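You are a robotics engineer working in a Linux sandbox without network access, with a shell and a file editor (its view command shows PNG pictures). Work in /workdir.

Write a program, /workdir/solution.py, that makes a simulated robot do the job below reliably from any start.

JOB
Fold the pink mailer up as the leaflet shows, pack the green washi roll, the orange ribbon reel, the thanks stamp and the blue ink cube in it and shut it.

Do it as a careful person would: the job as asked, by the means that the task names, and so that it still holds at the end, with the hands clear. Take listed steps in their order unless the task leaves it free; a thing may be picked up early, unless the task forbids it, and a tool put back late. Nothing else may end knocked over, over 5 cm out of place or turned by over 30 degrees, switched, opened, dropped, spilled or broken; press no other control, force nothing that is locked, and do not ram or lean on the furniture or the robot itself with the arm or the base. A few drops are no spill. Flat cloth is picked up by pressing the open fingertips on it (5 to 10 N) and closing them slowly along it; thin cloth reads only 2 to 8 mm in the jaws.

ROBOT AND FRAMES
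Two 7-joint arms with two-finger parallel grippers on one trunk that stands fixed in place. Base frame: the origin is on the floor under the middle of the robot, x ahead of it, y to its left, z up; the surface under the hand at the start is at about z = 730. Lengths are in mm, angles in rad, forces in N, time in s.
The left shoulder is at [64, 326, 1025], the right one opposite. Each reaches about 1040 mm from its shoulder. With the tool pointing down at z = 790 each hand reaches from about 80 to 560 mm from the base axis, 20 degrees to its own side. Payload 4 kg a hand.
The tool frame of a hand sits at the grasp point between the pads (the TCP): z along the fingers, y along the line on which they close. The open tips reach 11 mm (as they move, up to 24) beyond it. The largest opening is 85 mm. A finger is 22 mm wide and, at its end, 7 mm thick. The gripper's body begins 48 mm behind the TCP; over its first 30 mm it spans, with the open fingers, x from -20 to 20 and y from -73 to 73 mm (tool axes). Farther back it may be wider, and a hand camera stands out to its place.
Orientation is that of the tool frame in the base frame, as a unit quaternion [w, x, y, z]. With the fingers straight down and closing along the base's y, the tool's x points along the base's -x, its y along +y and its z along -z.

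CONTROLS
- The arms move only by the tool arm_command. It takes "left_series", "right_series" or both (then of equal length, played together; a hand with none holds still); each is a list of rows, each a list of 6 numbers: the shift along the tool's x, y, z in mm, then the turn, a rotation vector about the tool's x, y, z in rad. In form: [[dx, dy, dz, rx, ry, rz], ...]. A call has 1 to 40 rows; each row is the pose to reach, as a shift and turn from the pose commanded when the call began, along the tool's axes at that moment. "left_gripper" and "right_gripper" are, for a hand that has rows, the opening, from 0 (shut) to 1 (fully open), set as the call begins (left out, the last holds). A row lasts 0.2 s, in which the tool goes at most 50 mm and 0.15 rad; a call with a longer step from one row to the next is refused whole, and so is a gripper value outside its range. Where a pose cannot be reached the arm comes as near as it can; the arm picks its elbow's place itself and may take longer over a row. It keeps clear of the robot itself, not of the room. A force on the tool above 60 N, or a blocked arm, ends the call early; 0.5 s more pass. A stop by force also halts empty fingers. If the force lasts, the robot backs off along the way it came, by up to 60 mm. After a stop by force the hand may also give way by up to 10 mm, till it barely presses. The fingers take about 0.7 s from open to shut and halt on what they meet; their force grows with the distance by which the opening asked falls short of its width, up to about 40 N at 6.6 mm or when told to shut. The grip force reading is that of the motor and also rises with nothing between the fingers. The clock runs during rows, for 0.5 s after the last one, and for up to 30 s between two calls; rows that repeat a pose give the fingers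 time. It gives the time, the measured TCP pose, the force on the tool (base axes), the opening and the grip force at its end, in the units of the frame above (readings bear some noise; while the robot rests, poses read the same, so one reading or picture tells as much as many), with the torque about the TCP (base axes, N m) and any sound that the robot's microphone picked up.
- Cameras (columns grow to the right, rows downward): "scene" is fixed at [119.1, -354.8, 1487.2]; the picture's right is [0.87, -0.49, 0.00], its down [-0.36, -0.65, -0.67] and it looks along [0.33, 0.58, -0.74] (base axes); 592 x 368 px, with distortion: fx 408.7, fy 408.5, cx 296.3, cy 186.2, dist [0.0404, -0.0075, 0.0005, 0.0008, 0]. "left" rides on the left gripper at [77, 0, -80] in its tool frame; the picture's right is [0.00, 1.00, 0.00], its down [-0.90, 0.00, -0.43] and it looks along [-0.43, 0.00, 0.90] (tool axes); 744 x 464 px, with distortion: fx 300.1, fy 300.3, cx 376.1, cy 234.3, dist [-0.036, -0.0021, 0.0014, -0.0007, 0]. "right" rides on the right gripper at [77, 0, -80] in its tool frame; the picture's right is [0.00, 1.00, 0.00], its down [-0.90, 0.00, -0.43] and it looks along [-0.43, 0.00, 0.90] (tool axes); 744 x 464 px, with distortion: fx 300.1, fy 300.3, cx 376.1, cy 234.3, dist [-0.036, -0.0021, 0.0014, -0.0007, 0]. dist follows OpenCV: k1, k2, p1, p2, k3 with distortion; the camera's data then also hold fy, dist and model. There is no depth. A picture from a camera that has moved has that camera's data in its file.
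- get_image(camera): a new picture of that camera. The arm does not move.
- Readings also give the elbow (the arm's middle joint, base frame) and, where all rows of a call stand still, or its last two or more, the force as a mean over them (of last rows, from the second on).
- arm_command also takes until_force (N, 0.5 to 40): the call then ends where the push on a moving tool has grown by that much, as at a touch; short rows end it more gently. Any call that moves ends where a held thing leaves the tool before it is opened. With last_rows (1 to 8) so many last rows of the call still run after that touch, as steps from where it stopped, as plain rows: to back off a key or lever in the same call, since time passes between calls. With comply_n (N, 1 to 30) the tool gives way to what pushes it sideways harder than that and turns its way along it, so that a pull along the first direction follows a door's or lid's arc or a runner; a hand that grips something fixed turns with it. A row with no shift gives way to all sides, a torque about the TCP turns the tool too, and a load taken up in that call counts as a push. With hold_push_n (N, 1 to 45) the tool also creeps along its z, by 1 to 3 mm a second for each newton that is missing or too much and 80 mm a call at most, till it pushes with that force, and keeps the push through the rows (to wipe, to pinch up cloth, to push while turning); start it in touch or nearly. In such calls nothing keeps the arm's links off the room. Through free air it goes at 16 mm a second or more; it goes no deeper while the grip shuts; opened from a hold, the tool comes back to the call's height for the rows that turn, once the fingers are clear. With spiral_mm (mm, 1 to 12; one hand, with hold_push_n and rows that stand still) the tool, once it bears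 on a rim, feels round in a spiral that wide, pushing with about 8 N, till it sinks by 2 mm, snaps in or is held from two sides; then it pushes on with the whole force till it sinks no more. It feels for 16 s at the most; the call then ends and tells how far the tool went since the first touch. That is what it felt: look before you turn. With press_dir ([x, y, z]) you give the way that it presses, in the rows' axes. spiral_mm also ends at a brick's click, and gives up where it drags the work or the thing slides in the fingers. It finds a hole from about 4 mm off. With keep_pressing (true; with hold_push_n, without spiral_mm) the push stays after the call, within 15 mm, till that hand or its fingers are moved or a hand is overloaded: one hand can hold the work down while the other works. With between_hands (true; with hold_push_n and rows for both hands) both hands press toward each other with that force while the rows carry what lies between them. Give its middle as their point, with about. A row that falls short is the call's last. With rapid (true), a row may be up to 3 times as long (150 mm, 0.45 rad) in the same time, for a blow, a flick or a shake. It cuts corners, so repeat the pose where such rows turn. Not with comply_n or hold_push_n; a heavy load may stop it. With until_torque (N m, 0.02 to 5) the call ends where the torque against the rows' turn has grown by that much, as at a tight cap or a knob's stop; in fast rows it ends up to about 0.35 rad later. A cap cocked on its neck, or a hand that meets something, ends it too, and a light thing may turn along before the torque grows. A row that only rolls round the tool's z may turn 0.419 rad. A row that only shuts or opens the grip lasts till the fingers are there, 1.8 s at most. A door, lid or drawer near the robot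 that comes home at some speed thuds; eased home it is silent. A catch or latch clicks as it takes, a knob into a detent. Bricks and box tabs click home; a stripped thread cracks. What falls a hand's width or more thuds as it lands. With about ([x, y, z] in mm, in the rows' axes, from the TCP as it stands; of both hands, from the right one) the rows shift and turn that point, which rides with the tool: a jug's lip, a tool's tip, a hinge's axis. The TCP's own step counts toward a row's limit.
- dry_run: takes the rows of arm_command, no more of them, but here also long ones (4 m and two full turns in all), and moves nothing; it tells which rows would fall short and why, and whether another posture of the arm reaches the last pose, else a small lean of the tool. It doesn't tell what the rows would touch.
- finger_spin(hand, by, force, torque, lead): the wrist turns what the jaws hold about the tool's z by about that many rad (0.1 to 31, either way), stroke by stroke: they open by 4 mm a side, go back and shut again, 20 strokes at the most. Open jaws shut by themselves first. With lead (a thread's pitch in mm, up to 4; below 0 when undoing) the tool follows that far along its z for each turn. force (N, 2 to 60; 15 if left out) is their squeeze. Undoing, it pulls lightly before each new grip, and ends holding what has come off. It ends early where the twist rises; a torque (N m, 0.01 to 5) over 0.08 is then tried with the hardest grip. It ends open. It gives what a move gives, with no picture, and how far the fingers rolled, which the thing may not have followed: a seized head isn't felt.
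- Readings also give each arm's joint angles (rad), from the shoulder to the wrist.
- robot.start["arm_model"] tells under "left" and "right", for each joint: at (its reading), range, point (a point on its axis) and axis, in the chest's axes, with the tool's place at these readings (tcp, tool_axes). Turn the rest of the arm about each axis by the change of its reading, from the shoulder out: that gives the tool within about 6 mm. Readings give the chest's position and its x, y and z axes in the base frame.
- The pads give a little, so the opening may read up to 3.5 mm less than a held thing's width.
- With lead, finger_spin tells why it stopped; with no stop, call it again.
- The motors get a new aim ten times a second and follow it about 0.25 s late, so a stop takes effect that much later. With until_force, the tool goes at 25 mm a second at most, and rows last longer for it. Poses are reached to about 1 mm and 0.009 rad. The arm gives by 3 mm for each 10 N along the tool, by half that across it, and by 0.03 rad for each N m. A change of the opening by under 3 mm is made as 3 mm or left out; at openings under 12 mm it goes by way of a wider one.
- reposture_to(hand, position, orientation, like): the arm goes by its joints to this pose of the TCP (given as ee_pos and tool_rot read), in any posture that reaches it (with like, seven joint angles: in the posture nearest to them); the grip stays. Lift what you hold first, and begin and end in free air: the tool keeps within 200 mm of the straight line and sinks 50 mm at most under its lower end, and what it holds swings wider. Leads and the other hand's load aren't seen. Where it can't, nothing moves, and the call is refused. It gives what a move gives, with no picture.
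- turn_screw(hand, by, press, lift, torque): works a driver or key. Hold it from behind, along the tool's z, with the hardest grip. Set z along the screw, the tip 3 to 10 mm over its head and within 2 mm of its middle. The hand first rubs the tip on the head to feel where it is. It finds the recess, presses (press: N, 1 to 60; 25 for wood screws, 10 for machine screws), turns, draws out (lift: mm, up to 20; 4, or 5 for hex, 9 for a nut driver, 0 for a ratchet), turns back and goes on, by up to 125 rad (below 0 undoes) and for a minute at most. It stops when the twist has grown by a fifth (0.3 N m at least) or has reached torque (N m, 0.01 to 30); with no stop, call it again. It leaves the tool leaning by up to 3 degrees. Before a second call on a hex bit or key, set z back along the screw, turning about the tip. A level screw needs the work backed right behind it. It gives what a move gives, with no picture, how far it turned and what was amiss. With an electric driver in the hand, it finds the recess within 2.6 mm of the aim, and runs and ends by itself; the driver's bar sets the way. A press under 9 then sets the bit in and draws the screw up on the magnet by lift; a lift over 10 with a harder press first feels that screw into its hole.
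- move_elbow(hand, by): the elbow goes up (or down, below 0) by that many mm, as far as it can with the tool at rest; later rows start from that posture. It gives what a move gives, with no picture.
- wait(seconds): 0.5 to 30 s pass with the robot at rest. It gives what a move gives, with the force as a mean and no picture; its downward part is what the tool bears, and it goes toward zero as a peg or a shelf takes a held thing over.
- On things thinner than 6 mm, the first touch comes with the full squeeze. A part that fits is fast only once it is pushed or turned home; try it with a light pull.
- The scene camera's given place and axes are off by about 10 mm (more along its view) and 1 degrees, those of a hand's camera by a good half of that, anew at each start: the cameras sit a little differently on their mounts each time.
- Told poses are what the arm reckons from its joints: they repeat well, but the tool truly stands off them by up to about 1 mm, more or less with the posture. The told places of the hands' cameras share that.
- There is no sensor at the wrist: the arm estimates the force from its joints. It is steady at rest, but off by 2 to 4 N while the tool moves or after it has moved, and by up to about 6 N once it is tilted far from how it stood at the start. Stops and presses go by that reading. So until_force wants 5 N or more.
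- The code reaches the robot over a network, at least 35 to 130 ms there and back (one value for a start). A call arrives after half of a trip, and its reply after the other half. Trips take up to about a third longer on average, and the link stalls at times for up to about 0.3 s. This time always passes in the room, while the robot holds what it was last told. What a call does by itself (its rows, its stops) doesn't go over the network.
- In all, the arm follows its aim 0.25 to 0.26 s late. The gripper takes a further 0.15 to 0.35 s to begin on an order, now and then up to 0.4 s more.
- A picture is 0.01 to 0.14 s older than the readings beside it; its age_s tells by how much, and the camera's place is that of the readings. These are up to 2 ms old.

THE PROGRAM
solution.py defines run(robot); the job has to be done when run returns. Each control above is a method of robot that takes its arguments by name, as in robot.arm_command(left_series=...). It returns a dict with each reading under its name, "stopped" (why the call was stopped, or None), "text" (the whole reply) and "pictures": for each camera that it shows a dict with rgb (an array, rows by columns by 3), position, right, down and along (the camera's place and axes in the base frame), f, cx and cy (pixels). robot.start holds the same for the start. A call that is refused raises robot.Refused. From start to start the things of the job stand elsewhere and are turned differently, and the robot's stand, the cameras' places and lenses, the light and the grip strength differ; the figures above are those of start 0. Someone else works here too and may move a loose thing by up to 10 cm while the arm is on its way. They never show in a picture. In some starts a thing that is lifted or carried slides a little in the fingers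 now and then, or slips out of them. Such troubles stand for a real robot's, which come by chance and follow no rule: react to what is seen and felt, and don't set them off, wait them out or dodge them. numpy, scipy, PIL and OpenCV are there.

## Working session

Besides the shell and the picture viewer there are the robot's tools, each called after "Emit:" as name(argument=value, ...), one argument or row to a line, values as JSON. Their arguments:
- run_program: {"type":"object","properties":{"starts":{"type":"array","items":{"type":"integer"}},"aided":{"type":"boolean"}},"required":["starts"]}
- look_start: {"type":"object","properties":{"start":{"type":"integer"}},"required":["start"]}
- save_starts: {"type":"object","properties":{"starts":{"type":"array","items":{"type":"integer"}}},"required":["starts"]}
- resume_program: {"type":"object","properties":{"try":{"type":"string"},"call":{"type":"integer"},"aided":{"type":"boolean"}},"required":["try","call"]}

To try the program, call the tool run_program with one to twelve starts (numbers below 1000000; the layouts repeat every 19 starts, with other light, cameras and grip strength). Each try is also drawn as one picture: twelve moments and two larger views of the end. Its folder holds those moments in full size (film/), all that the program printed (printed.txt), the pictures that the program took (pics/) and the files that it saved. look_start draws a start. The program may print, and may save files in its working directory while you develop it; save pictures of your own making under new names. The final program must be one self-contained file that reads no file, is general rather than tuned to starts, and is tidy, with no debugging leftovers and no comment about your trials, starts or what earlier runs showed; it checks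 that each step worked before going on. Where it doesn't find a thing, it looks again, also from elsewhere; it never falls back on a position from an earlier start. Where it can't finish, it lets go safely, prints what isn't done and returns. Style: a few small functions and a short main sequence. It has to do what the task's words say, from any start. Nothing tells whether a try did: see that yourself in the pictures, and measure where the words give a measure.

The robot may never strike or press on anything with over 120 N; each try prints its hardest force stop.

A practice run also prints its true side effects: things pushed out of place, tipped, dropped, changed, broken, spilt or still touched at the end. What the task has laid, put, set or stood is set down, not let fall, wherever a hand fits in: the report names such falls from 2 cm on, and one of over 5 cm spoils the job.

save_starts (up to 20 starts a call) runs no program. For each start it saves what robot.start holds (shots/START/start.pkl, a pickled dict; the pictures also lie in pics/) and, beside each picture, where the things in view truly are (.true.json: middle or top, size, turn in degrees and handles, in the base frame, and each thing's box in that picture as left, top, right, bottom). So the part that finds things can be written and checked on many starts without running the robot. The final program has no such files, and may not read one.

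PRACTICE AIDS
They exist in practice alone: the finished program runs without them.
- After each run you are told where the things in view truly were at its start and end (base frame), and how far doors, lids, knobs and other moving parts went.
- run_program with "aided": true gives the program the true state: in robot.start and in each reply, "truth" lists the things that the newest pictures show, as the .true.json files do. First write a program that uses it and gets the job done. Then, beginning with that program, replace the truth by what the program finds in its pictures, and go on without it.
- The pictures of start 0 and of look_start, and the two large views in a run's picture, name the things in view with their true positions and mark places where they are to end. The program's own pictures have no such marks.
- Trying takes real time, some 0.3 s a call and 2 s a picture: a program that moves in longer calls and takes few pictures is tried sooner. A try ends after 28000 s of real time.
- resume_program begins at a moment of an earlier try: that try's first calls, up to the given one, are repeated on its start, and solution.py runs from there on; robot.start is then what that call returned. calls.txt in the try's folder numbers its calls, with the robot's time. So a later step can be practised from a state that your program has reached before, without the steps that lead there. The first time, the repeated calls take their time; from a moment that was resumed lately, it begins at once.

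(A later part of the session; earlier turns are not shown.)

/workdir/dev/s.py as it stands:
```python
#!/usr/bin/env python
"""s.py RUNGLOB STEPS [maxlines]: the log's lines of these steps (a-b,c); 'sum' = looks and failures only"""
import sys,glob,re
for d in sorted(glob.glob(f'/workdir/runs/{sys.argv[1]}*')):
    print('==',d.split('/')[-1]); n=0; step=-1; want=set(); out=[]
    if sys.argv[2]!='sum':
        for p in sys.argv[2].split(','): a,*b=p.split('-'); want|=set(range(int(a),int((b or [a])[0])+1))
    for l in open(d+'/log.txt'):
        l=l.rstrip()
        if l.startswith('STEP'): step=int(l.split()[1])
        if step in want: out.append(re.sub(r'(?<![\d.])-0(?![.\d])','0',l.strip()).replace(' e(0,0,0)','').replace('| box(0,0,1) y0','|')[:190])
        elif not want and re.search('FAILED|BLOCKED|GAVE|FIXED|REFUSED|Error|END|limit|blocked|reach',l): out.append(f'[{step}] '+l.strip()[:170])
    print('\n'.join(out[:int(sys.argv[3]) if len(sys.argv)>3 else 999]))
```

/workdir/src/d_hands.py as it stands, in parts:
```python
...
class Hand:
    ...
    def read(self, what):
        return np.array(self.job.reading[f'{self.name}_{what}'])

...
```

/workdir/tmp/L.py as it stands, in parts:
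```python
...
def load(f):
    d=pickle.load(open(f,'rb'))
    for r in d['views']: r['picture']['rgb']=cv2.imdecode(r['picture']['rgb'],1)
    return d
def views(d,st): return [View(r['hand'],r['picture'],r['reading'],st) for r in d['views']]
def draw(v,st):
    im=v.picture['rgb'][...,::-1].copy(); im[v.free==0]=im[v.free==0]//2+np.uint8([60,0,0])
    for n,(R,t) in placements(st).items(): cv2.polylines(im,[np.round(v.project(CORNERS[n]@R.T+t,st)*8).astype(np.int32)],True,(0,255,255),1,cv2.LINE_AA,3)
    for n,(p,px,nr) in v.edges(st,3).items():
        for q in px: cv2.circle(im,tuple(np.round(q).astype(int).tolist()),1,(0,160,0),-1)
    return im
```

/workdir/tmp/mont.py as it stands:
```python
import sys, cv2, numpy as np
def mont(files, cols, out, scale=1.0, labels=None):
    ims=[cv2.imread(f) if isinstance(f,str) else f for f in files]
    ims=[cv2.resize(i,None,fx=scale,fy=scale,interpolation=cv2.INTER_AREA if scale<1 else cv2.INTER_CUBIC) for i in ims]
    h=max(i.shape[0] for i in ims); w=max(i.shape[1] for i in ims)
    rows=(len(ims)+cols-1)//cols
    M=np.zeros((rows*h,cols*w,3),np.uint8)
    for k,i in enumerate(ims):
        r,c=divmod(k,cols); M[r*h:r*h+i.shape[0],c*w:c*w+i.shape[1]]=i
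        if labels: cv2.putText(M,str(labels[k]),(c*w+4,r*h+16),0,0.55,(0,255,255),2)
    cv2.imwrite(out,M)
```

View /workdir/runs/048_start4/film.png

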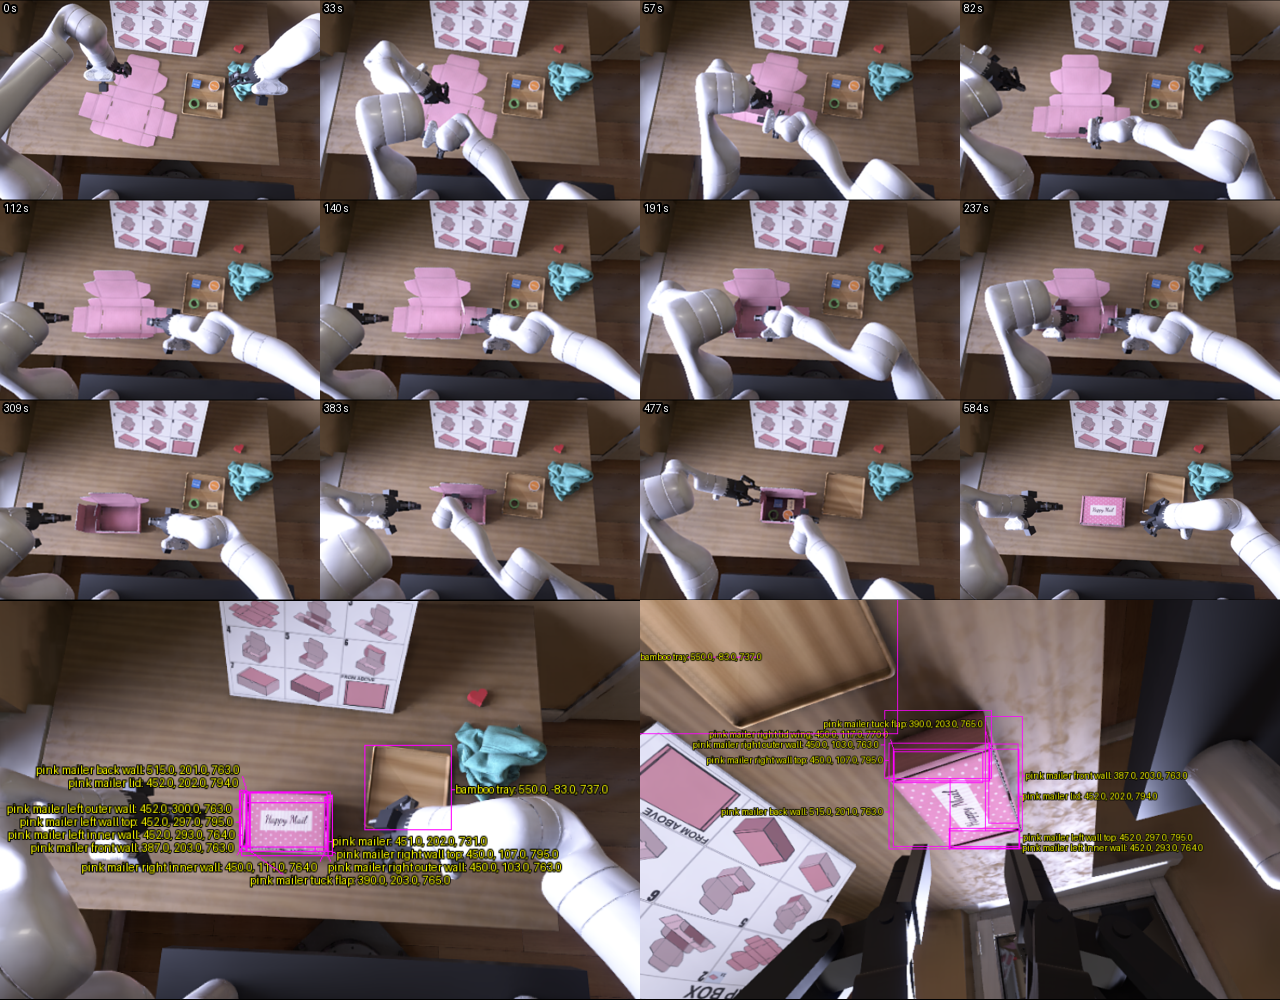

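```bash
cd /workdir; cp solution.py tmp/sol_048.py; cp -r src tmp/src_048; dev/s.py 048 sum; dev/s.py 048_start0 13 70
```

```text
== 048_start0
[13] LOOK 174 n=[33, 44] at(410.7,283.8,-3.8) LFe=87 LBe=6 err(37.7,54.8,0.2) F-16 B-23 LBe-46 Lo+41 Li+19 RFe-19 RBe-22 Ro-43 Rt-39 Ri-53 FIXED-POSE FIXED-F FIXED-B FIXED-Li 
[13] FAILED lock the right wall
[13] LOOK 181 n=[0, 57] at(340.6,150.4,3.2)  err(12.6,45.4,5.2) LFe+18 LBe-41 Lo+13 Li+13 Rt+52 Ri-23 FIXED-POSE FIXED-LBe FIXED-Rt FIXED-Ri
[13] 190 t359 r(11,-166,87;176) e(-9,-68,20) F(-0,1,1) w44 | box(8,-18,40) y-4 t20  !! right hand out of reach, approached as far as the arm can: row 2 (row 2: joint 4 at its 
[13] 191 t360 r(12,-166,87;176) e(-9,-68,20) F(0,2,0) w44 | box(8,-18,40) y-4 t20  !! right hand out of reach, approached as far as the arm can: row 1 (row 1: joint 4 at its e
[13] 192 t361 r(11,-166,87;176) e(-9,-68,20) F(0,2,0) w44 | box(8,-18,40) y-4 t20  !! right hand out of reach, approached as far as the arm can: row 1 (row 1: joint 4 at its e
[13] 193 t362 r(11,-166,87;176) e(-9,-68,20) F(0,2,0) w44 | box(8,-18,40) y-4 t20  !! right hand out of reach, approached as far as the arm can: row 1 (row 1: joint 4 at its e
[13] BLOCKED out of reach
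[13] LOOK 205 n=[34, 42] at(363.5,88.3,-2.0)  err(28.5,1.3,4.0) F+24 LFe+18 LBe-19 Lo+49 RFe+19 RBe+16 Rt-19 Ri+55 FIXED-POSE FIXED-F FIXED-LFe FIXED-Lo FIXED-RFe FIXED-RBe FI
[13] GAVE UP lock the right wall
== 048_start14
[0] 11 t30 l(-97,313,170;10) e(-133,323,40) F(2,3,2) | box(-492,438,1) y-17  !! left hand out of reach, approached as far as the arm can: row 1 (row 1: joint 4 at its end (1 
[0] 12 t32 l(-97,310,169;10) e(-133,320,39) F(1,1,2) | box(-492,438,1) y-17  !! left hand out of reach, approached as far as the arm can: row 1 (row 1: joint 4 at its end (1 
[0] 13 t34 l(-97,307,168;10) e(-133,317,38) F(2,1,1) | box(-492,438,1) y-17  !! left hand out of reach, approached as far as the arm can: row 1 (row 1: joint 4 at its end (1 
[0] 14 t36 l(-97,304,168;11) e(-133,314,38) F(1,0,2) | box(-492,438,1) y-17  !! left hand out of reach, approached as far as the arm can: row 1 (row 1: joint 4 at its end (1 
[0] BLOCKED out of reach
[0] 15 t38 l(-97,309,183;11) e(-5,-7,-33) F(2,0,0) | box(-492,438,1) y-17  !! left hand out of reach, approached as far as the arm can: row 1 (row 1: joint 4 at its end (1 is
[0] 16 t39 l(-98,310,188;11) e(-6,-6,-28) F(1,0,-1) | box(-492,438,1) y-17  !! left hand out of reach, approached as far as the arm can: row 1 (row 1: joint 4 at its end (1 i
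[0] 19 t43 r(-208,-39,181;177) e(-107,101,-9) F(-2,1,2) | box(-492,438,1) y-17  !! right hand out of reach, approached as far as the arm can: row 4 (row 4: joint 4 at its end
[0] 20 t44 r(-207,-41,181;177) e(-106,99,-9) F(-3,1,1) | box(-492,438,1) y-17  !! right hand out of reach, approached as far as the arm can: row 1 (row 1: joint 4 at its end 
[0] 21 t45 r(-207,-42,181;177) e(-105,98,-9) F(-3,1,1) | box(-492,438,1) y-17  !! right hand out of reach, approached as far as the arm can: row 1 (row 1: joint 4 at its end 
[0] 22 t46 r(-206,-44,181;177) e(-105,96,-9) F(-4,2,1) | box(-492,438,1) y-17  !! right hand out of reach, approached as far as the arm can: row 1 (row 1: joint 4 at its end 
[0] 24 t48 l(-95,307,187;15) e(-143,141,-3) F(2,2,-0) | box(-492,438,1) y-17  !! left hand out of reach, approached as far as the arm can: row 1 (row 1: joint 4 at its end (1
[0] 25 t49 l(-94,306,187;17) e(-141,140,-3) F(2,2,1) | box(-492,438,1) y-17  !! left hand out of reach, approached as far as the arm can: row 1 (row 1: joint 4 at its end (1 
[0] 26 t50 l(-93,305,187;19) e(-140,139,-3) F(2,2,1) | box(-492,438,1) y-17  !! left hand out of reach, approached as far as the arm can: row 1 (row 1: joint 4 at its end (1 
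[0] 27 t51 l(-93,304,187;20) e(-140,138,-3) F(2,2,1) | box(-492,438,1) y-17  !! left hand out of reach, approached as far as the arm can: row 1 (row 1: joint 4 at its end (1 
[0] 29 t53 r(-204,-46,180;177) e(-103,94,-10) F(-3,2,1) | box(-492,438,1) y-17  !! right hand out of reach, approached as far as the arm can: row 1 (row 1: joint 4 at its end
[0] 30 t54 r(-204,-47,180;177) e(-102,93,-10) F(-3,1,2) | box(-492,438,1) y-17  !! right hand out of reach, approached as far as the arm can: row 1 (row 1: joint 4 at its end
[0] 31 t55 r(-203,-49,180;177) e(-102,91,-10) F(-2,2,2) | box(-492,438,1) y-17  !! right hand out of reach, approached as far as the arm can: row 1 (row 1: joint 4 at its end
[0] 32 t56 r(-202,-50,181;177) e(-100,90,-9) F(-2,1,3) | box(-492,438,1) y-17  !! right hand out of reach, approached as far as the arm can: row 1 (row 1: joint 4 at its end 
[0] LOOK 34 n=[0, 18] at(1280.8,90.2,15.2)  err(925.8,-176.8,6.2)  FIXED-POSE
[1] LOOK 60 n=[76, 41] at(362.3,266.2,9.6) F=123 err(-0.7,-1.8,-0.4) F+95 RFe-9 FIXED-F
[2] LOOK 64 n=[80, 90] at(363.0,265.3,9.6) F=123 err(-0.0,-2.7,-0.4) F+58 RFe-9 FIXED-F
[5] LOOK 99 n=[48, 112] at(412.8,309.6,1.6) RFe=23 err(-0.2,1.6,-0.4) RFe-47 FIXED-RFe
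[6] LOOK 103 n=[49, 152] at(412.5,310.1,1.7) RBe=158 err(-0.5,2.1,-0.3) RBe+90 FIXED-RBe
[11] FAILED bend the right wall
[12] 160 t303 r(-22,-127,121;179) e(-22,4,112) F(-1,-0,-1) w43 | box(1,1,1) y-0 Ri=73  !! right hand out of reach, approached as far as the arm can: row 7 (row 7: the arm woul
[12] 161 t303 r(-22,-127,120;179) e(-22,4,112) F(-0,-0,-2) w43 | box(1,1,1) y-0  !! right hand out of reach, approached as far as the arm can: row 1 (row 1: the arm would meet
[12] 162 t304 r(-22,-127,120;179) e(-22,4,112) F(-0,-0,-1) w43 | box(1,1,1) y-0  !! right hand out of reach, approached as far as the arm can: row 1 (row 1: the arm would meet
[12] 163 t305 r(-22,-127,120;179) e(-22,4,112) F(-0,-0,-1) w43 | box(1,1,1) y-0  !! right hand out of reach, approached as far as the arm can: row 1 (row 1: the arm would meet
[12] BLOCKED out of reach
[12] 165 t307 r(-21,-126,122;179) e(6,-13,-47) F(-2,-0,-1) w58 | box(1,1,1) y-0  !! right hand out of reach, approached as far as the arm can: row 1 (row 1: the arm would meet
[12] 166 t308 r(-21,-126,122;179) e(6,-13,-47) F(-1,-0,-1) w58 | box(1,1,1) y-0  !! right hand out of reach, approached as far as the arm can: row 1 (row 1: the arm would meet
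[12] 167 t309 r(-21,-126,122;179) e(6,-13,-47) F(-1,0,-1) w58 | box(1,1,1) y-0  !! right hand out of reach, approached as far as the arm can: row 1 (row 1: the arm would meet 
[12] 168 t310 r(-21,-126,122;179) e(6,-13,-47) F(-2,-0,-1) w58 | box(1,1,1) y-0  !! right hand out of reach, approached as far as the arm can: row 1 (row 1: the arm would meet
[12] LOOK 177 n=[133, 216] at(414.5,312.9,1.9)  err(0.5,-0.1,-0.1) Rt-9 Ri+97 FIXED-Ri
[20] LOOK 338 n=[217, 49] at(467.6,204.2,-0.6) Lw=103 err(-0.4,3.2,-0.6) Lw+9 FIXED-Lw
[23] END t=671 real=1561
== 048_start4
[5] LOOK 65 n=[59, 167] at(415.0,309.5,2.2) RFe=23 err(1.0,1.5,0.2) RFe-46 FIXED-RFe
[23] LOOK 312 n=[252, 212] at(445.2,204.4,-1.1) lid=84 tuck=90 Lw=94 Rw=97 err(-5.8,2.4,-0.1) lid-6 FIXED-POSE
[23] END t=584 real=1414
== 048_start7
[15] LOOK 185 n=[210, 46] at(464.3,202.6,-0.1)  err(-2.7,2.6,-0.1)  FIXED-POSE
[23] LOOK 309 n=[285, 180] at(444.7,203.5,-1.3) lid=108 tuck=67 Lw=88 Rw=91 err(-7.3,1.5,-1.3) lid+19 tuck-23 Lw-7 FIXED-POSE FIXED-lid
[23] END t=554 real=1338
== 048_start0
STEP 13 lock the right wall try 1 t=235 real=624
124 t238 r(1,-156,42;181) e(1,-1,-1) F(-2,1,-2) w85 |
125 t239 r(0,-121,41;181) e(0,0,-1) F(1,1,0) w85 | box(1,0,1) y0
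126 t243 r(0,-150,118;181) e(0,-1,-1) F(-1,1,-1) w85 | box(1,0,1) y0 F=60 B=57 Ro=42
127 t245 r(0,-160,99;181) F(-1,2,0) w44 | box(1,0,1) y0
128 t247 l(4,13,124;181) e(-2,-1,-1) F(-1,0,-1) |
129 t255 l(0,110,117;-89) e(0,-1,1) F(-1,0,-1) |
130 t256 l(0,110,66;-89) e(-1,0,0) F(-2,-1,-1) w85 |
131 t258 l(2,110,52;-89) e(2,1,4) F(0,1,8) w87 | box(0,0,2) y0
132 t260 r(21,-98,66;176) e(0,0,-1) F(1,0,-2) w44 | box(0,0,2) y0 RFe=82 RBe=81 Ro=73 Ri=85
133 t262 l(2,106,52;-89) e(1,1,3) F(-1,1,5) w74 | box(0,0,2) y0 LFe=74 LBe=73 RFe=84 RBe=83
134 t264 l(2,101,52;-89) e(1,1,3) F(-1,1,4) w58 | box(0,0,2) y0 LFe=80 LBe=78 RFe=86 RBe=85
135 t265 l(1,97,49;-89) e(1,0,3) F(0,1,5) w44 | box(0,0,2) y0 LFe=85 LBe=83 RFe=88 RBe=87
136 t267 l(2,94,45;-89) e(2,1,4) F(1,1,7) w32 | box(0,0,2) y0 LFe=88 LBe=86
137 t271 r(25,-80,30;181) e(1,-2,4) F(-2,-5,9) w45 | RFe=90 RBe=90 Ro=90 Rt=10 Ri=129
138 t272 r(23,-85,26;181) e(0,-1,-1) F(-1,-1,4) w31 | Rt=13 Ri=139
139 t274 r(22,-89,26;181) e(0,0,-1) F(0,6,-1) w24 | box(0,-1,1) y0 Rt=26 Ri=134
140 t275 r(23,-94,26;181) e(1,-1,-1) F(-1,5,-1) w17 | box(0,-2,2) y0 LBe=84 Rt=40 Ri=129
141 t277 r(23,-97,26;181) e(1,-2,-1) F(0,0,1) w9 | box(0,-2,1) y0 LFe=86 Lo=19 Rt=56 Ri=124
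142 t279 r(23,-97,24;181) e(1,-2,0) F(0,-2,3) w9 | box(0,-2,1) y0
143 t280 r(24,-96,18;181) e(2,-1,8) F(-2,-3,16) w11 | box(0,-2,1) y0 Ri=121
144 t282 r(24,-96,17;181) e(2,-1,14) F(-4,-7,27) w10 | box(0,-1,1) y0 Rt=65 Ri=113
145 t282 r(24,-96,16;180) e(2,-1,18) F(-6,-9,33) w11 | box(1,-1,1) y0 Rt=68 Ri=111
146 t283 r(24,-96,16;180) e(2,-1,21) F(-7,-11,38) w11 | box(1,-1,1) y0
147 t284 r(24,-96,16;180) e(2,-1,23) F(-7,-12,42) w11 | box(1,-1,1) y0 Rt=69 Ri=109
148 t286 r(23,-96,16;181) e(1,-1,26) F(-2,-1,5) w10 | box(1,-1,2) y0 Ri=110  !! stopped in row 1 (right hand): the held thing left the tool; cmd=meas
149 t288 r(24,-95,15;180) e(2,0,26) F(-8,-12,46) w11 | box(1,0,1) y0
150 t288 r(24,-94,15;180) e(2,1,28) F(-8,-12,47) w11 | box(1,0,1) y1
151 t291 r(23,-95,23;181) e(1,0,-1) F(-2,0,1) w12 | box(0,-1,4) y0 t1 Rt=60 Ri=117
152 t292 r(23,-95,18;181) e(1,0,8) F(-2,-2,13) w12 | box(0,-1,1) y0 Rt=65 Ri=112
153 t294 r(22,-95,17;181) e(0,0,16) F(-1,0,4) w12 | box(0,-1,1) y0  !! stopped in row 3 (right hand): the held thing left the tool; cmd=meas
154 t295 r(22,-94,16;181) e(0,1,15) F(-6,-7,29) w12 | box(0,-1,1) y0 LBe=83 Rt=69 Ri=107
155 t296 r(22,-94,16;181) e(0,1,18) F(-7,-8,34) w13 | box(0,-1,1) y0
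156 t297 r(22,-94,16;181) e(0,1,22) F(-9,-11,40) w13 | box(0,-1,1) y0
157 t298 r(22,-94,16;181) e(0,1,23) F(-9,-11,42) w13 | box(0,-1,1) y0
158 t299 r(22,-94,16;181) e(0,1,26) F(-10,-13,46) w13 | box(0,-1,1) y0
159 t299 r(23,-94,16;181) e(1,1,27) F(-11,-13,48) w13 | box(0,-1,1) y0
160 t301 r(23,-96,22;181) e(1,-1,-2) F(0,1,-4) w10 | box(0,-1,4) y0 t1 Rt=66 Ri=114
161 t302 r(23,-93,18;181) e(1,2,8) F(-1,-1,8) w9 | box(1,2,1) y0 LBe=85
162 t303 r(23,-93,18;181) e(1,2,18) F(-4,-7,23) w10 | box(1,3,1) y0 LFe=88
163 t304 r(23,-92,18;181) e(1,3,23) F(-4,-7,32) w10 | box(1,3,1) y0
164 t305 r(24,-92,17;181) e(2,3,24) F(-7,-11,32) w10 | box(1,3,1) y0 LBe=87
165 t306 r(24,-92,17;180) e(2,3,25) F(-7,-10,33) w10 | box(2,4,1) y0 Rt=67 Ri=113
166 t307 r(24,-91,17;180) e(2,4,29) F(-8,-12,39) w10 | box(2,5,1) y0 LFe=90
167 t308 r(24,-90,17;180) e(2,5,31) F(-8,-9,47) w10 | box(2,5,1) y0 LBe=89 Rt=70 Ri=110
168 t309 r(22,-95,19;181) F(0,3,-3) w9 | box(1,1,2) y0 t1 LFe=87 LBe=84
169 t311 r(22,-93,20;181) e(0,2,1) F(-1,4,2) w22 | box(1,1,1) y0 Rt=57 Ri=113
170 t314 r(-33,-171,190;178) e(0,-2,0) F(1,3,-3) w27 | box(-45,-89,136) y-3 t10 LBe=37 Lo=-37 Lt=-6 Li=15 Ro=88 Rt=35 Ri=110
171 t316 l(2,95,109;-89) e(0,0,-1) F(0,0,0) w33 | box(-47,-83,139) y-1 t6 LBe=53 Lo=-16 Lt=-2 Li=32 Rt=37
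172 t324 l(-28,171,189;183) e(0,1,-1) F(0,-1,-1) w33 | box(-42,-82,140) y-5 t5 F=84 B=84 lid=2 Li=39 Rt=40
LOOK 174 n=[33, 44] at(410.7,283.8,-3.8) LFe=87 LBe=6 err(37.7,54.8,0.2) F-16 B-23 LBe-46 Lo+41 Li+19 RFe-19 RBe-22 Ro-43 Rt-39 Ri-53 FIXED-POSE FIXED-F FIXED-B FIXED-Li FIXED-RFe FIXED-RBe 
FAILED lock the right wall
STEP 13 lock the right wall try 2 t=324 real=856
175 t326 r(16,-87,191;178) e(-1,-1,1) F(0,1,-1) w23 | box(0,0,140) y0 t5
176 t328 r(-17,-173,188;178) e(1,-1,-2) F(0,2,-2) w23 | box(-34,-87,137) y0 t6 Ri=108
177 t330 l(5,13,129;176) e(0,-1,-1) F(-1,0,-1) | box(-33,-90,132) y-1 t8 LFe=69 LBe=96 Lo=-14 Ri=106
178 t332 l(6,15,12;176) e(1,1,2) F(-1,3,8) | box(-36,-126,90) y2 t35 LBe=48 Lo=11 Lt=4 Li=42 Ro=86 Rt=-12 Ri=133
179 t334 l(6,17,6;176) e(1,3,-4) F(-5,6,24) | box(-36,-127,89) y2 t35 Li=26
LOOK 181 n=[0, 57] at(340.6,150.4,3.2)  err(12.6,45.4,5.2) LFe+18 LBe-41 Lo+13 Li+13 Rt+52 Ri-23 FIXED-POSE FIXED-LBe FIXED-Rt FIXED-Ri
182 t338 r(1,-156,45;178) e(1,-1,2) F(2,-4,13) w85 | box(2,-24,22) y0 t1 LBe=52 Lo=-16 Lt=-2 Li=19 RFe=71 RBe=74 Ro=55 Rt=14 Ri=86
183 t339 r(0,-119,48;178) e(0,2,6) F(1,2,19) w86 | box(2,-23,23) y0 Lo=-18 RFe=106 RBe=108 Ro=85 Ri=82 stamp(-30,-191,13;-99,t0) roll(-10,-107,12;75,t0)
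184 t344 r(1,-148,116;178) e(1,0,-3) F(-2,3,0) w85 | box(2,-19,28) y0 t3 LBe=66 Lo=-30 Li=28 RFe=69 RBe=68 Ro=50 Rt=8 Ri=78 roll(-11,-109,13;74,t0)
185 t346 r(1,-160,96;178) e(1,0,-4) F(0,2,0) w44 | box(2,-19,28) y0 t3
186 t347 l(47,138,121;176) e(-3,-1,-4) F(-1,-1,-1) | box(8,-19,40) y-4 t21 Lo=-24 Li=38 cube(92,-134,13;-114,t0)
187 t355 l(2,110,117;-92) e(1,0,1) F(0,0,-1) | box(8,-18,41) y-4 t21
188 t356 l(2,110,67;-92) e(1,0,1) F(-2,-1,0) w85 | box(8,-18,41) y-4 t21
189 t358 l(1,109,49;-92) e(1,0,1) F(1,-1,-1) w85 | box(7,-18,40) y-4 t20
190 t359 r(11,-166,87;176) e(-9,-68,20) F(0,1,1) w44 | box(8,-18,40) y-4 t20  !! right hand out of reach, approached as far as the arm can: row 2 (row 2: joint 4 at its end (1 is at the shou
191 t360 r(12,-166,87;176) e(-9,-68,20) F(0,2,0) w44 | box(8,-18,40) y-4 t20  !! right hand out of reach, approached as far as the arm can: row 1 (row 1: joint 4 at its end (1 is at the shou
192 t361 r(11,-166,87;176) e(-9,-68,20) F(0,2,0) w44 | box(8,-18,40) y-4 t20  !! right hand out of reach, approached as far as the arm can: row 1 (row 1: joint 4 at its end (1 is at the shou
```

```bash
cd /workdir && dev/s.py 048_start4 13-14 70 | cut -c1-150; dev/s.py 048_start7 13-14 | grep -v " l(.*;-8" | cut -c1-150 | sed -n '7,22p;30,50p'
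```

```text
== 048_start4
STEP 13 lock the right wall try 1 t=237 real=619
124 t240 r(1,-156,44;182) e(1,0,1) F(0,0,1) w85 | box(-1,-1,1) y0
125 t241 r(0,-120,42;182) e(0,1,0) F(2,-1,-2) w85 | box(-1,-1,1) y0
126 t245 r(0,-149,119;183) F(-1,1,-1) w85 | box(-1,-1,1) y0 F=59 B=58 Ro=43
127 t246 r(-1,-161,99;183) e(-1,-1,-1) F(3,0,0) w44 | box(-1,-1,1) y0
128 t248 l(7,14,123;182) e(-1,0,-2) F(-1,1,0) | box(-2,-1,1) y0
129 t256 l(0,110,116;-88) F(-2,-2,1) | box(-2,-1,1) y0
130 t257 l(0,110,66;-88) F(-1,0,0) w85 | box(-2,-1,1) y0
131 t259 l(2,110,51;-88) e(1,1,3) F(1,1,6) w87 | box(-2,-1,1) y0
132 t262 r(21,-98,67;178) F(-1,-1,-4) w44 | box(-2,-1,2) y0 t1 RFe=83 RBe=82 Ro=74 Ri=81
133 t263 l(1,106,51;-87) e(1,1,2) F(0,3,5) w72 | box(-2,-1,2) y0 t1 LFe=78 LBe=74 RFe=85 RBe=84
134 t264 l(1,101,51;-88) e(0,0,2) F(0,2,4) w57 | box(-2,-1,2) y0 t1 LFe=84 LBe=80 RFe=86 RBe=86
135 t266 l(1,97,48;-88) e(1,0,2) F(0,1,6) w43 | box(-2,-1,2) y0 t1 LFe=88 LBe=84 RFe=88 RBe=88
136 t268 l(2,94,46;-87) e(2,1,4) F(-2,3,10) w32 | box(-2,-1,2) y0 LFe=91 LBe=87
137 t272 r(25,-79,30;182) e(1,-1,4) F(-2,-6,4) w45 | box(-2,0,1) y0 RFe=90 RBe=90 Ro=90 Rt=9 Ri=129
138 t274 r(24,-85,29;182) e(1,-1,3) F(0,-2,4) w31 | box(-2,0,1) y0 Ri=141
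139 t275 r(23,-88,29;182) e(1,1,2) F(2,2,1) w24 | box(-2,0,1) y0 Rt=22 Ri=136
140 t276 r(22,-92,29;182) e(0,1,2) F(1,2,1) w19 | box(-3,-1,1) y0 Rt=33 Ri=132
141 t278 r(22,-96,28;182) e(0,-1,1) F(-2,1,1) w10 | box(-3,-1,1) y0 Rt=54 Ri=124
142 t281 r(23,-96,24;182) e(1,-1,0) F(-1,-1,0) w11 | box(-2,-2,2) y0 LBe=85 Ri=122
143 t282 r(24,-96,19;182) e(2,-1,9) F(-2,-4,13) w11 | box(-2,-1,1) y0 Rt=56
144 t284 r(23,-96,17;182) e(1,-1,16) F(-4,-8,24) w10 | box(-2,-1,1) y0 Rt=61 Ri=117
145 t285 r(24,-96,16;182) e(2,-1,20) F(-7,-9,31) w10 | box(-2,-1,1) y0 Rt=69 Ri=109
146 t286 r(23,-96,16;182) e(1,-1,22) F(-4,-3,2) w10 | box(-2,0,2) y0  !! stopped in row 1 (right hand): the held thing left the tool; cmd=meas
147 t288 r(24,-95,16;182) e(2,0,21) F(-10,-12,34) w10 | box(-2,0,1) y0
148 t290 r(24,-95,16;182) e(2,0,25) F(-2,-2,3) w10 | box(-2,0,1) y0  !! stopped in row 1 (right hand): the held thing left the tool; cmd=meas
149 t292 r(25,-93,14;182) e(3,2,23) F(-7,-11,38) w10 | box(-2,1,1) y1 Rt=87 Ri=94  !! heard: click, click
150 t292 r(25,-93,14;182) e(3,2,25) F(-8,-13,40) w11 | box(-2,1,1) y1 Rt=90 Ri=91
151 t293 r(25,-93,14;182) e(3,2,27) F(-9,-14,42) w11 | box(-2,1,1) y1
152 t295 r(22,-95,16;182) e(0,0,-3) F(0,1,-6) w10 | box(-3,0,2) y0 Rt=91 Ri=89
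153 t296 r(22,-94,18;183) e(0,1,-1) F(-1,0,-2) w22 | box(-3,1,1) y0
154 t299 r(-37,-168,190;177) e(0,1,0) F(0,0,-1) w22 | box(-3,1,1) y0 F=91 B=87 lid=3
155 t300 l(1,95,109;-88) e(-1,0,-1) F(0,0,-2) w31 | box(-2,1,1) y0 LFe=85 LBe=74
156 t308 l(-23,170,190;183) e(0,-1,0) F(-1,0,0) w31 | box(-2,1,1) y0
LOOK 158 n=[262, 266] at(414.8,313.4,1.7) LFe=82 LBe=76 err(0.8,0.4,-0.3)
STEP 14 lock the left wall try 1 t=308 real=791
159 t312 r(-27,-95,37;182) e(1,0,1) F(-2,1,-2) w34 | box(-1,0,1) y0
160 t314 r(-27,-95,37;182) e(1,0,1) F(-2,1,-2) w10 | box(-1,1,2) y0 Ri=91
161 t316 r(46,-120,37;180) e(0,-1,1) F(-3,0,2) w10 | box(74,-26,2) y-2
162 t316 l(-106,192,190;182) F(-2,0,0) w31 | box(-1,0,2) y0
163 t318 l(-31,171,190;183) e(-1,1,0) F(-1,1,0) w31 | box(-1,-1,2) y0
LOOK 165 n=[266, 50] at(491.2,290.9,-0.0)  err(0.2,1.9,-0.0)
166 t322 l(0,156,44;180) F(-2,3,0) w85 | box(0,-1,1) y0 Lo=17 Rt=90
167 t323 l(0,121,42;180) F(-1,0,1) w85 | box(0,-1,1) y0
168 t327 l(0,149,118;180) e(0,1,-1) F(-1,-1,-1) w85 | box(-1,-1,2) y0 Lo=40
169 t329 l(0,160,99;180) e(0,0,-1) F(-1,0,0) w44 | box(0,-2,1) y0
170 t332 l(21,98,66;184) e(1,0,-1) F(-1,2,-1) w44 | box(0,-2,2) y0 LFe=88 LBe=88 Lo=73 Li=82
171 t335 l(24,80,28;180) e(0,2,2) F(1,4,7) w45 | box(0,-3,1) y0 LFe=90 LBe=90 Lo=90 Lt=10 Li=131
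172 t337 l(23,84,26;180) F(0,1,1) w42 | box(0,-2,1) y0 Lt=8 Li=137
173 t338 l(22,89,26;180) e(0,0,-1) F(-2,-1,1) w25 | box(0,-1,2) y0 Lt=22
174 t339 l(23,93,27;180) e(1,0,0) F(1,-2,0) w18 | box(0,-1,2) y0 Lt=37 Li=130
175 t341 l(22,96,27;180) e(0,1,0) F(1,0,0) w10 | box(0,-2,2) y0 Lt=54 Li=124
176 t343 l(22,95,24;180) F(-1,-1,-1) w12 | box(0,-1,2) y0 Lt=52
177 t344 l(23,96,18;180) e(1,1,8) F(-3,0,18) w10 | box(0,-1,1) y0 Lt=58 Li=121
178 t345 l(23,97,15;180) e(1,2,12) F(-5,-2,28) w10 | box(0,-1,2) y0 Lt=78 Li=102
179 t346 l(22,97,14;181) e(0,2,14) F(-1,-2,4) w10 | box(0,-1,2) y0 Lt=85 Li=96  !! heard: click, click !! stopped in row 1 (left hand): the held thing
180 t348 l(23,97,14;181) e(1,2,14) F(-6,-1,36) w10 | box(0,-1,2) y0 Lt=86 Li=94
181 t349 l(22,96,17;180) e(0,1,-2) F(2,3,-4) w10 | box(0,-1,3) y0 t1
182 t350 l(23,95,19;180) e(1,0,0) F(0,2,-2) w22 | box(0,-1,2) y0
183 t354 l(-30,171,190;182) e(0,1,0) F(-1,0,1) w22 | box(0,-1,2) y0 B=89
128 t243 l(4,14,124;181) e(-2,-1,-1) F(-1,1,-1) | box(0,-1,1) y0
132 t256 r(20,-98,67;177) e(-1,0,0) F(-3,-2,0) w44 | box(0,-1,2) y0 RFe=83 RBe=82 Ro=75 Ri=83
137 t265 r(25,-79,31;181) e(1,-1,5) F(1,-7,9) w46 | box(0,-1,1) y0 RFe=90 RBe=90 Ro=90 Rt=10 Ri=129
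138 t267 r(23,-84,32;181) e(1,0,5) F(0,-2,1) w32 | box(0,-1,2) y0 Ri=140  !! stopped in row 2 (right hand): the held thing left the tool; cmd=meas
139 t268 r(24,-84,31;181) e(1,0,5) F(-2,-4,11) w32 | box(0,-1,1) y0
140 t269 r(24,-87,30;181) e(1,2,3) F(-1,-2,6) w26 | box(0,-1,1) y0 Rt=19 Ri=137
141 t271 r(23,-90,30;181) e(1,3,3) F(1,1,4) w19 | box(0,-1,1) y0 Rt=33 Ri=132
142 t273 r(22,-95,27;181) F(0,0,4) w12 | box(-1,-2,1) y0 LFe=84 LBe=84 Rt=50 Ri=126
143 t274 r(22,-96,25;181) e(0,-1,1) F(0,-1,6) w10 | box(-1,-2,1) y0 Rt=56 Ri=122
144 t276 r(23,-96,19;181) e(1,-1,9) F(-2,-6,20) w10 | box(-1,-2,1) y0 Rt=59
145 t277 r(23,-96,17;181) e(1,-1,13) F(-4,-7,26) w10 | box(-1,-2,1) y0 Rt=74 Ri=106
146 t278 r(22,-95,15;181) e(0,0,15) F(-1,-2,4) w12 | box(0,-1,2) y0 Rt=86 Ri=93  !! heard: click, click !! stopped in row 1 (right hand): the held thi
147 t280 r(23,-94,15;181) e(1,1,15) F(-5,-7,27) w11 | box(0,-1,1) y1
148 t280 r(23,-93,15;181) e(1,2,19) F(-7,-9,34) w12 | box(0,-1,1) y1
149 t283 r(23,-95,18;181) e(1,0,-1) F(-2,-2,0) w10 | box(0,-1,2) y0
150 t284 r(22,-94,18;181) e(0,1,0) F(-1,-1,0) w22 | box(0,-1,1) y0
159 t302 l(-106,188,190;182) e(1,0,0) F(1,-1,1) w32 | box(1,1,2) y0
160 t304 l(-30,171,189;182) e(0,1,-1) F(-1,-2,0) w32 | box(1,1,2) y0
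LOOK 162 n=[254, 51] at(491.6,290.7,-0.0)  err(-1.4,-0.3,-0.0)
163 t307 l(0,156,43;180) e(0,0,-1) F(1,1,0) w85 | box(1,0,2) y0
164 t309 l(0,121,41;180) F(2,3,0) w85 | box(1,0,2) y0
165 t312 l(0,149,118;180) F(0,0,-1) w85 | box(1,0,2) y0 F=89 Lo=39 Rt=84
166 t314 l(0,160,99;180) F(1,-1,-2) w44 | box(1,0,2) y0
167 t317 l(20,98,66;185) e(-1,0,-1) F(-1,1,-2) w45 | box(1,-1,2) y0 LFe=88 LBe=88 Lo=73 Li=83
168 t321 l(23,80,26;180) e(0,2,0) F(1,0,3) w45 | box(1,-1,2) y0 LFe=90 LBe=90 Lo=90 Lt=9 Li=132
169 t323 l(23,84,26;180) F(-1,0,1) w32 | box(1,0,2) y0 Lt=12 Li=140
170 t324 l(22,88,26;180) e(0,-1,-1) F(0,-4,0) w25 | box(1,1,2) y0 Lt=23 Li=135
171 t326 l(22,92,26;180) e(0,-1,-1) F(0,-4,1) w18 | box(0,1,2) y0 Lt=38 Li=130
172 t328 l(22,95,26;180) e(0,0,-1) F(0,-4,-1) w11 | box(1,1,2) y0 Lt=52 Li=125
173 t329 l(22,95,23;180) e(0,0,-1) F(0,-1,1) w11 | box(1,0,2) y0 Lt=55 Li=122
174 t330 l(23,95,18;180) e(1,0,8) F(-1,-3,19) w10 | box(1,0,2) y0 Lt=59 Li=120
175 t332 l(22,95,15;180) e(0,0,12) F(-1,-2,4) w10 | box(1,0,2) y0 Lt=84 Li=97  !! heard: click, click !! stopped in row 2 (left hand): the held thing 
176 t334 l(23,95,15;180) e(1,0,11) F(-3,-3,29) w10 | box(1,0,2) y0 Lt=87 Li=94
177 t334 l(23,95,15;180) e(1,0,14) F(-3,-3,34) w10 | box(1,0,2) y0
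178 t335 l(22,96,17;180) e(0,1,-2) F(0,2,-2) w10 | box(1,0,3) y0
179 t337 l(22,96,18;180) F(1,1,-3) w22 | box(1,0,2) y0
180 t340 l(-32,170,190;182) e(-2,0,0) F(0,-1,0) w22 | box(1,0,2) y0
```

```bash
cd /workdir && cat tmp/L.py tmp/ev.py; ls runs/048_start14 | head -70 | tr '\n' ' '; nproc; dev/s.py 048_start14 0 14 | cut -c1-140
```

```text
import sys,pickle,time,glob,numpy as np,cv2
exec(''.join(open(f'/workdir/src/{f}.py').read() for f in ('a_geom','b_see','c_things')))
sys.path.insert(0,'/workdir/tmp')
from mont import mont
np.set_printoptions(precision=1,suppress=True,linewidth=200)
def load(f):
    d=pickle.load(open(f,'rb'))
    for r in d['views']: r['picture']['rgb']=cv2.imdecode(r['picture']['rgb'],1)
    return d
def views(d,st): return [View(r['hand'],r['picture'],r['reading'],st) for r in d['views']]
def draw(v,st):
    im=v.picture['rgb'][...,::-1].copy(); im[v.free==0]=im[v.free==0]//2+np.uint8([60,0,0])
    for n,(R,t) in placements(st).items(): cv2.polylines(im,[np.round(v.project(CORNERS[n]@R.T+t,st)*8).astype(np.int32)],True,(0,255,255),1,cv2.LINE_AA,3)
    for n,(p,px,nr) in v.edges(st,3).items():
        for q in px: cv2.circle(im,tuple(np.round(q).astype(int).tolist()),1,(0,160,0),-1)
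    return im
"""replays the saved looks of runs with the current vision code: ev.py RUNGLOB [exec]"""
exec(open('/workdir/tmp/L.py').read())
PLAY=(.7,.7,.7,.25,.25,.25); WEIGHT=.25
if len(sys.argv)>2: exec(sys.argv[2])
place={'x':30,'y':30,'yaw':10}; mounts = dict(zip(mount('left') + mount('right'), [5, 5, 5, .6, .6, .6] * 2))
for run in sorted(glob.glob(f'runs/{sys.argv[1]}*')):
    out=[]; t0=time.time()
    for f in sorted(glob.glob(run+'/look_*.pkl')):
        d=load(f); T=d['truth']
        if d['kind']=='survey':
            st=dict(d['after']); V=views(d,st)
            for it in range(2): refine(st,V,{**place,**mounts},{**st,**dict.fromkeys(mounts,0)})
            M={k:st[k] for k in mounts}
        elif d['kind']=='look':
            st={**d['before'],**M,**d['expected']}; ex=dict(st); s=d['slack']; V=views(d,st)[-2:]
            sp={**dict.fromkeys(d['expected'],12),'x':s,'y':s,'yaw':s/2}
            search(st,V,sp); refine(st,V,{**dict.fromkeys(list(PANELS)[1:],1.5),**sp},ex)
        else: continue
        out.append([st[k]-T[k] for k in place])
    o=np.array(out); print(run[5:],'survey',o[0],'rms',np.sqrt((o**2).mean(0)),'max',np.abs(o).max(0),len(o),f'{(time.time()-t0)/len(o):.1f}s')
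calls.txt film film.png log.txt look_034.pkl look_048.pkl look_053.pkl look_060.pkl look_064.pkl look_079.pkl look_087.pkl look_095.pkl look_099.pkl look_103.pkl look_110.pkl look_114.pkl look_118.pkl look_127.pkl look_134.pkl look_141.pkl look_150.pkl look_159.pkl look_177.pkl look_184.pkl look_191.pkl look_223.pkl look_230.pkl look_253.pkl look_257.pkl look_259.pkl look_261.pkl look_272.pkl look_275.pkl look_277.pkl look_288.pkl look_291.pkl look_293.pkl look_304.pkl look_307.pkl look_309.pkl look_320.pkl look_338.pkl look_350.pkl look_365.pkl look_378.pkl marks.txt pics printed.txt solution.py 2
== 048_start14
STEP 0 find the blank try 1 t=0 real=0
3 t17 l(-30,170,250;182) F(1,3,0) | box(-75,67,1) y9
4 t20 r(-29,-171,250;178) e(1,-1,0) F(-2,0,0) | box(-75,67,1) y9
7 t26 l(109,81,170;10) e(-1,1,0) F(3,2,1) | box(-239,305,1) y-32
8 t29 r(-134,-109,129;178) e(0,0,-1) F(-1,2,1) | box(-239,305,1) y-32
11 t30 l(-97,313,170;10) e(-133,323,40) F(2,3,2) | box(-492,438,1) y-17  !! left hand out of reach, approached as far as the arm can: row 1 
12 t32 l(-97,310,169;10) e(-133,320,39) F(1,1,2) | box(-492,438,1) y-17  !! left hand out of reach, approached as far as the arm can: row 1 
13 t34 l(-97,307,168;10) e(-133,317,38) F(2,1,1) | box(-492,438,1) y-17  !! left hand out of reach, approached as far as the arm can: row 1 
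14 t36 l(-97,304,168;11) e(-133,314,38) F(1,0,2) | box(-492,438,1) y-17  !! left hand out of reach, approached as far as the arm can: row 1 
BLOCKED out of reach
15 t38 l(-97,309,183;11) e(-5,-7,-33) F(2,0,0) | box(-492,438,1) y-17  !! left hand out of reach, approached as far as the arm can: row 1 (r
16 t39 l(-98,310,188;11) e(-6,-6,-28) F(1,0,-1) | box(-492,438,1) y-17  !! left hand out of reach, approached as far as the arm can: row 1 (
17 t40 r(-301,50,174;177) e(0,1,0) F(-1,3,1) | box(-492,438,1) y-17
18 t41 r(-301,50,174;177) F(-1,2,2) | box(-492,438,1) y-17
```

```bash
cd /workdir && cat tmp/mont.py; cat > tmp/v1.py <<'E'
exec(open('/workdir/tmp/L.py').read())
ims=[]
for f,idx in (('runs/048_start14/look_034.pkl',(0,1)),('runs/048_start14/look_060.pkl',(0,1))):
    d=load(f); st={**d['after'],**{k:v for k,v in d['truth'].items() if k in d['after']}}
    V=views(d,st)
    for i in idx:
        v=V[i]; ims.append(cv2.resize(draw(v,st),None,fx=.7,fy=.7)); ims.append(cv2.resize(cv2.applyColorMap(np.uint8(np.clip(v.pink/.4*255+64,0,255)),cv2.COLORMAP_JET),None,fx=.7,fy=.7))
cv2.imwrite('tmp/v1.png',np.vstack([np.hstack(ims[i:i+2]) for i in range(0,8,2)]))
E
python tmp/v1.py
```

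```text
import sys, cv2, numpy as np
def mont(files, cols, out, scale=1.0, labels=None):
    ims=[cv2.imread(f) if isinstance(f,str) else f for f in files]
    ims=[cv2.resize(i,None,fx=scale,fy=scale,interpolation=cv2.INTER_AREA if scale<1 else cv2.INTER_CUBIC) for i in ims]
    h=max(i.shape[0] for i in ims); w=max(i.shape[1] for i in ims)
    rows=(len(ims)+cols-1)//cols
    M=np.zeros((rows*h,cols*w,3),np.uint8)
    for k,i in enumerate(ims):
        r,c=divmod(k,cols); M[r*h:r*h+i.shape[0],c*w:c*w+i.shape[1]]=i
        if labels: cv2.putText(M,str(labels[k]),(c*w+4,r*h+16),0,0.55,(0,255,255),2)
    cv2.imwrite(out,M)
```

View /workdir/tmp/v1.png

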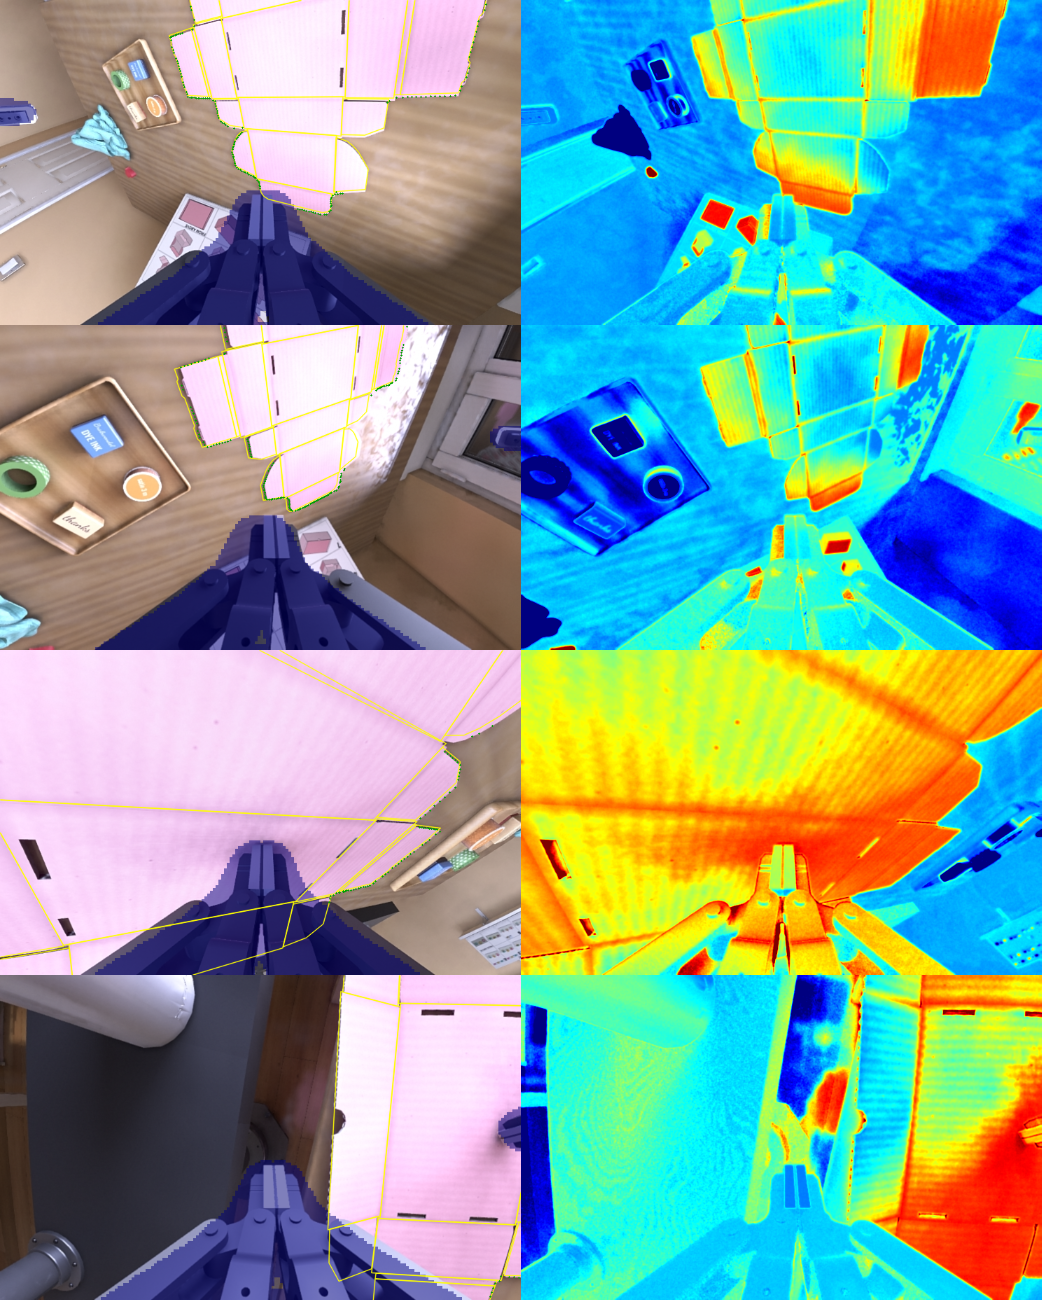

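Emit:
save_starts(
  starts=[100,101,102,103,104,105,106,107,108,109,110,111,112,113,114,115,116,117,118,119],
)

```text
shots/100: start.pkl, pics/000_scene.true.json, pics/000_right.true.json, pics/000_left.true.json
shots/101: start.pkl, pics/000_scene.true.json, pics/000_right.true.json, pics/000_left.true.json
shots/102: start.pkl, pics/000_scene.true.json, pics/000_right.true.json, pics/000_left.true.json
shots/103: start.pkl, pics/000_scene.true.json, pics/000_right.true.json, pics/000_left.true.json
shots/104: start.pkl, pics/000_scene.true.json, pics/000_right.true.json, pics/000_left.true.json
shots/105: start.pkl, pics/000_scene.true.json, pics/000_right.true.json, pics/000_left.true.json
shots/106: start.pkl, pics/000_scene.true.json, pics/000_right.true.json, pics/000_left.true.json
shots/107: start.pkl, pics/000_scene.true.json, pics/000_right.true.json, pics/000_left.true.json
shots/108: start.pkl, pics/000_scene.true.json, pics/000_right.true.json, pics/000_left.true.json
shots/109: start.pkl, pics/000_scene.true.json, pics/000_right.true.json, pics/000_left.true.json
shots/110: start.pkl, pics/000_scene.true.json, pics/000_right.true.json, pics/000_left.true.json
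shots/111: start.pkl, pics/000_scene.true.json, pics/000_right.true.json, pics/000_left.true.json
shots/112: start.pkl, pics/000_scene.true.json, pics/000_right.true.json, pics/000_left.true.json
shots/113: start.pkl, pics/000_scene.true.json, pics/000_right.true.json, pics/000_left.true.json
shots/114: start.pkl, pics/000_scene.true.json, pics/000_right.true.json, pics/000_left.true.json
shots/115: start.pkl, pics/000_scene.true.json, pics/000_right.true.json, pics/000_left.true.json
shots/116: start.pkl, pics/000_scene.true.json, pics/000_right.true.json, pics/000_left.true.json
shots/117: start.pkl, pics/000_scene.true.json, pics/000_right.true.json, pics/000_left.true.json
shots/118: start.pkl, pics/000_scene.true.json, pics/000_right.true.json, pics/000_left.true.json
shots/119: start.pkl, pics/000_scene.true.json, pics/000_right.true.json, pics/000_left.true.json
```

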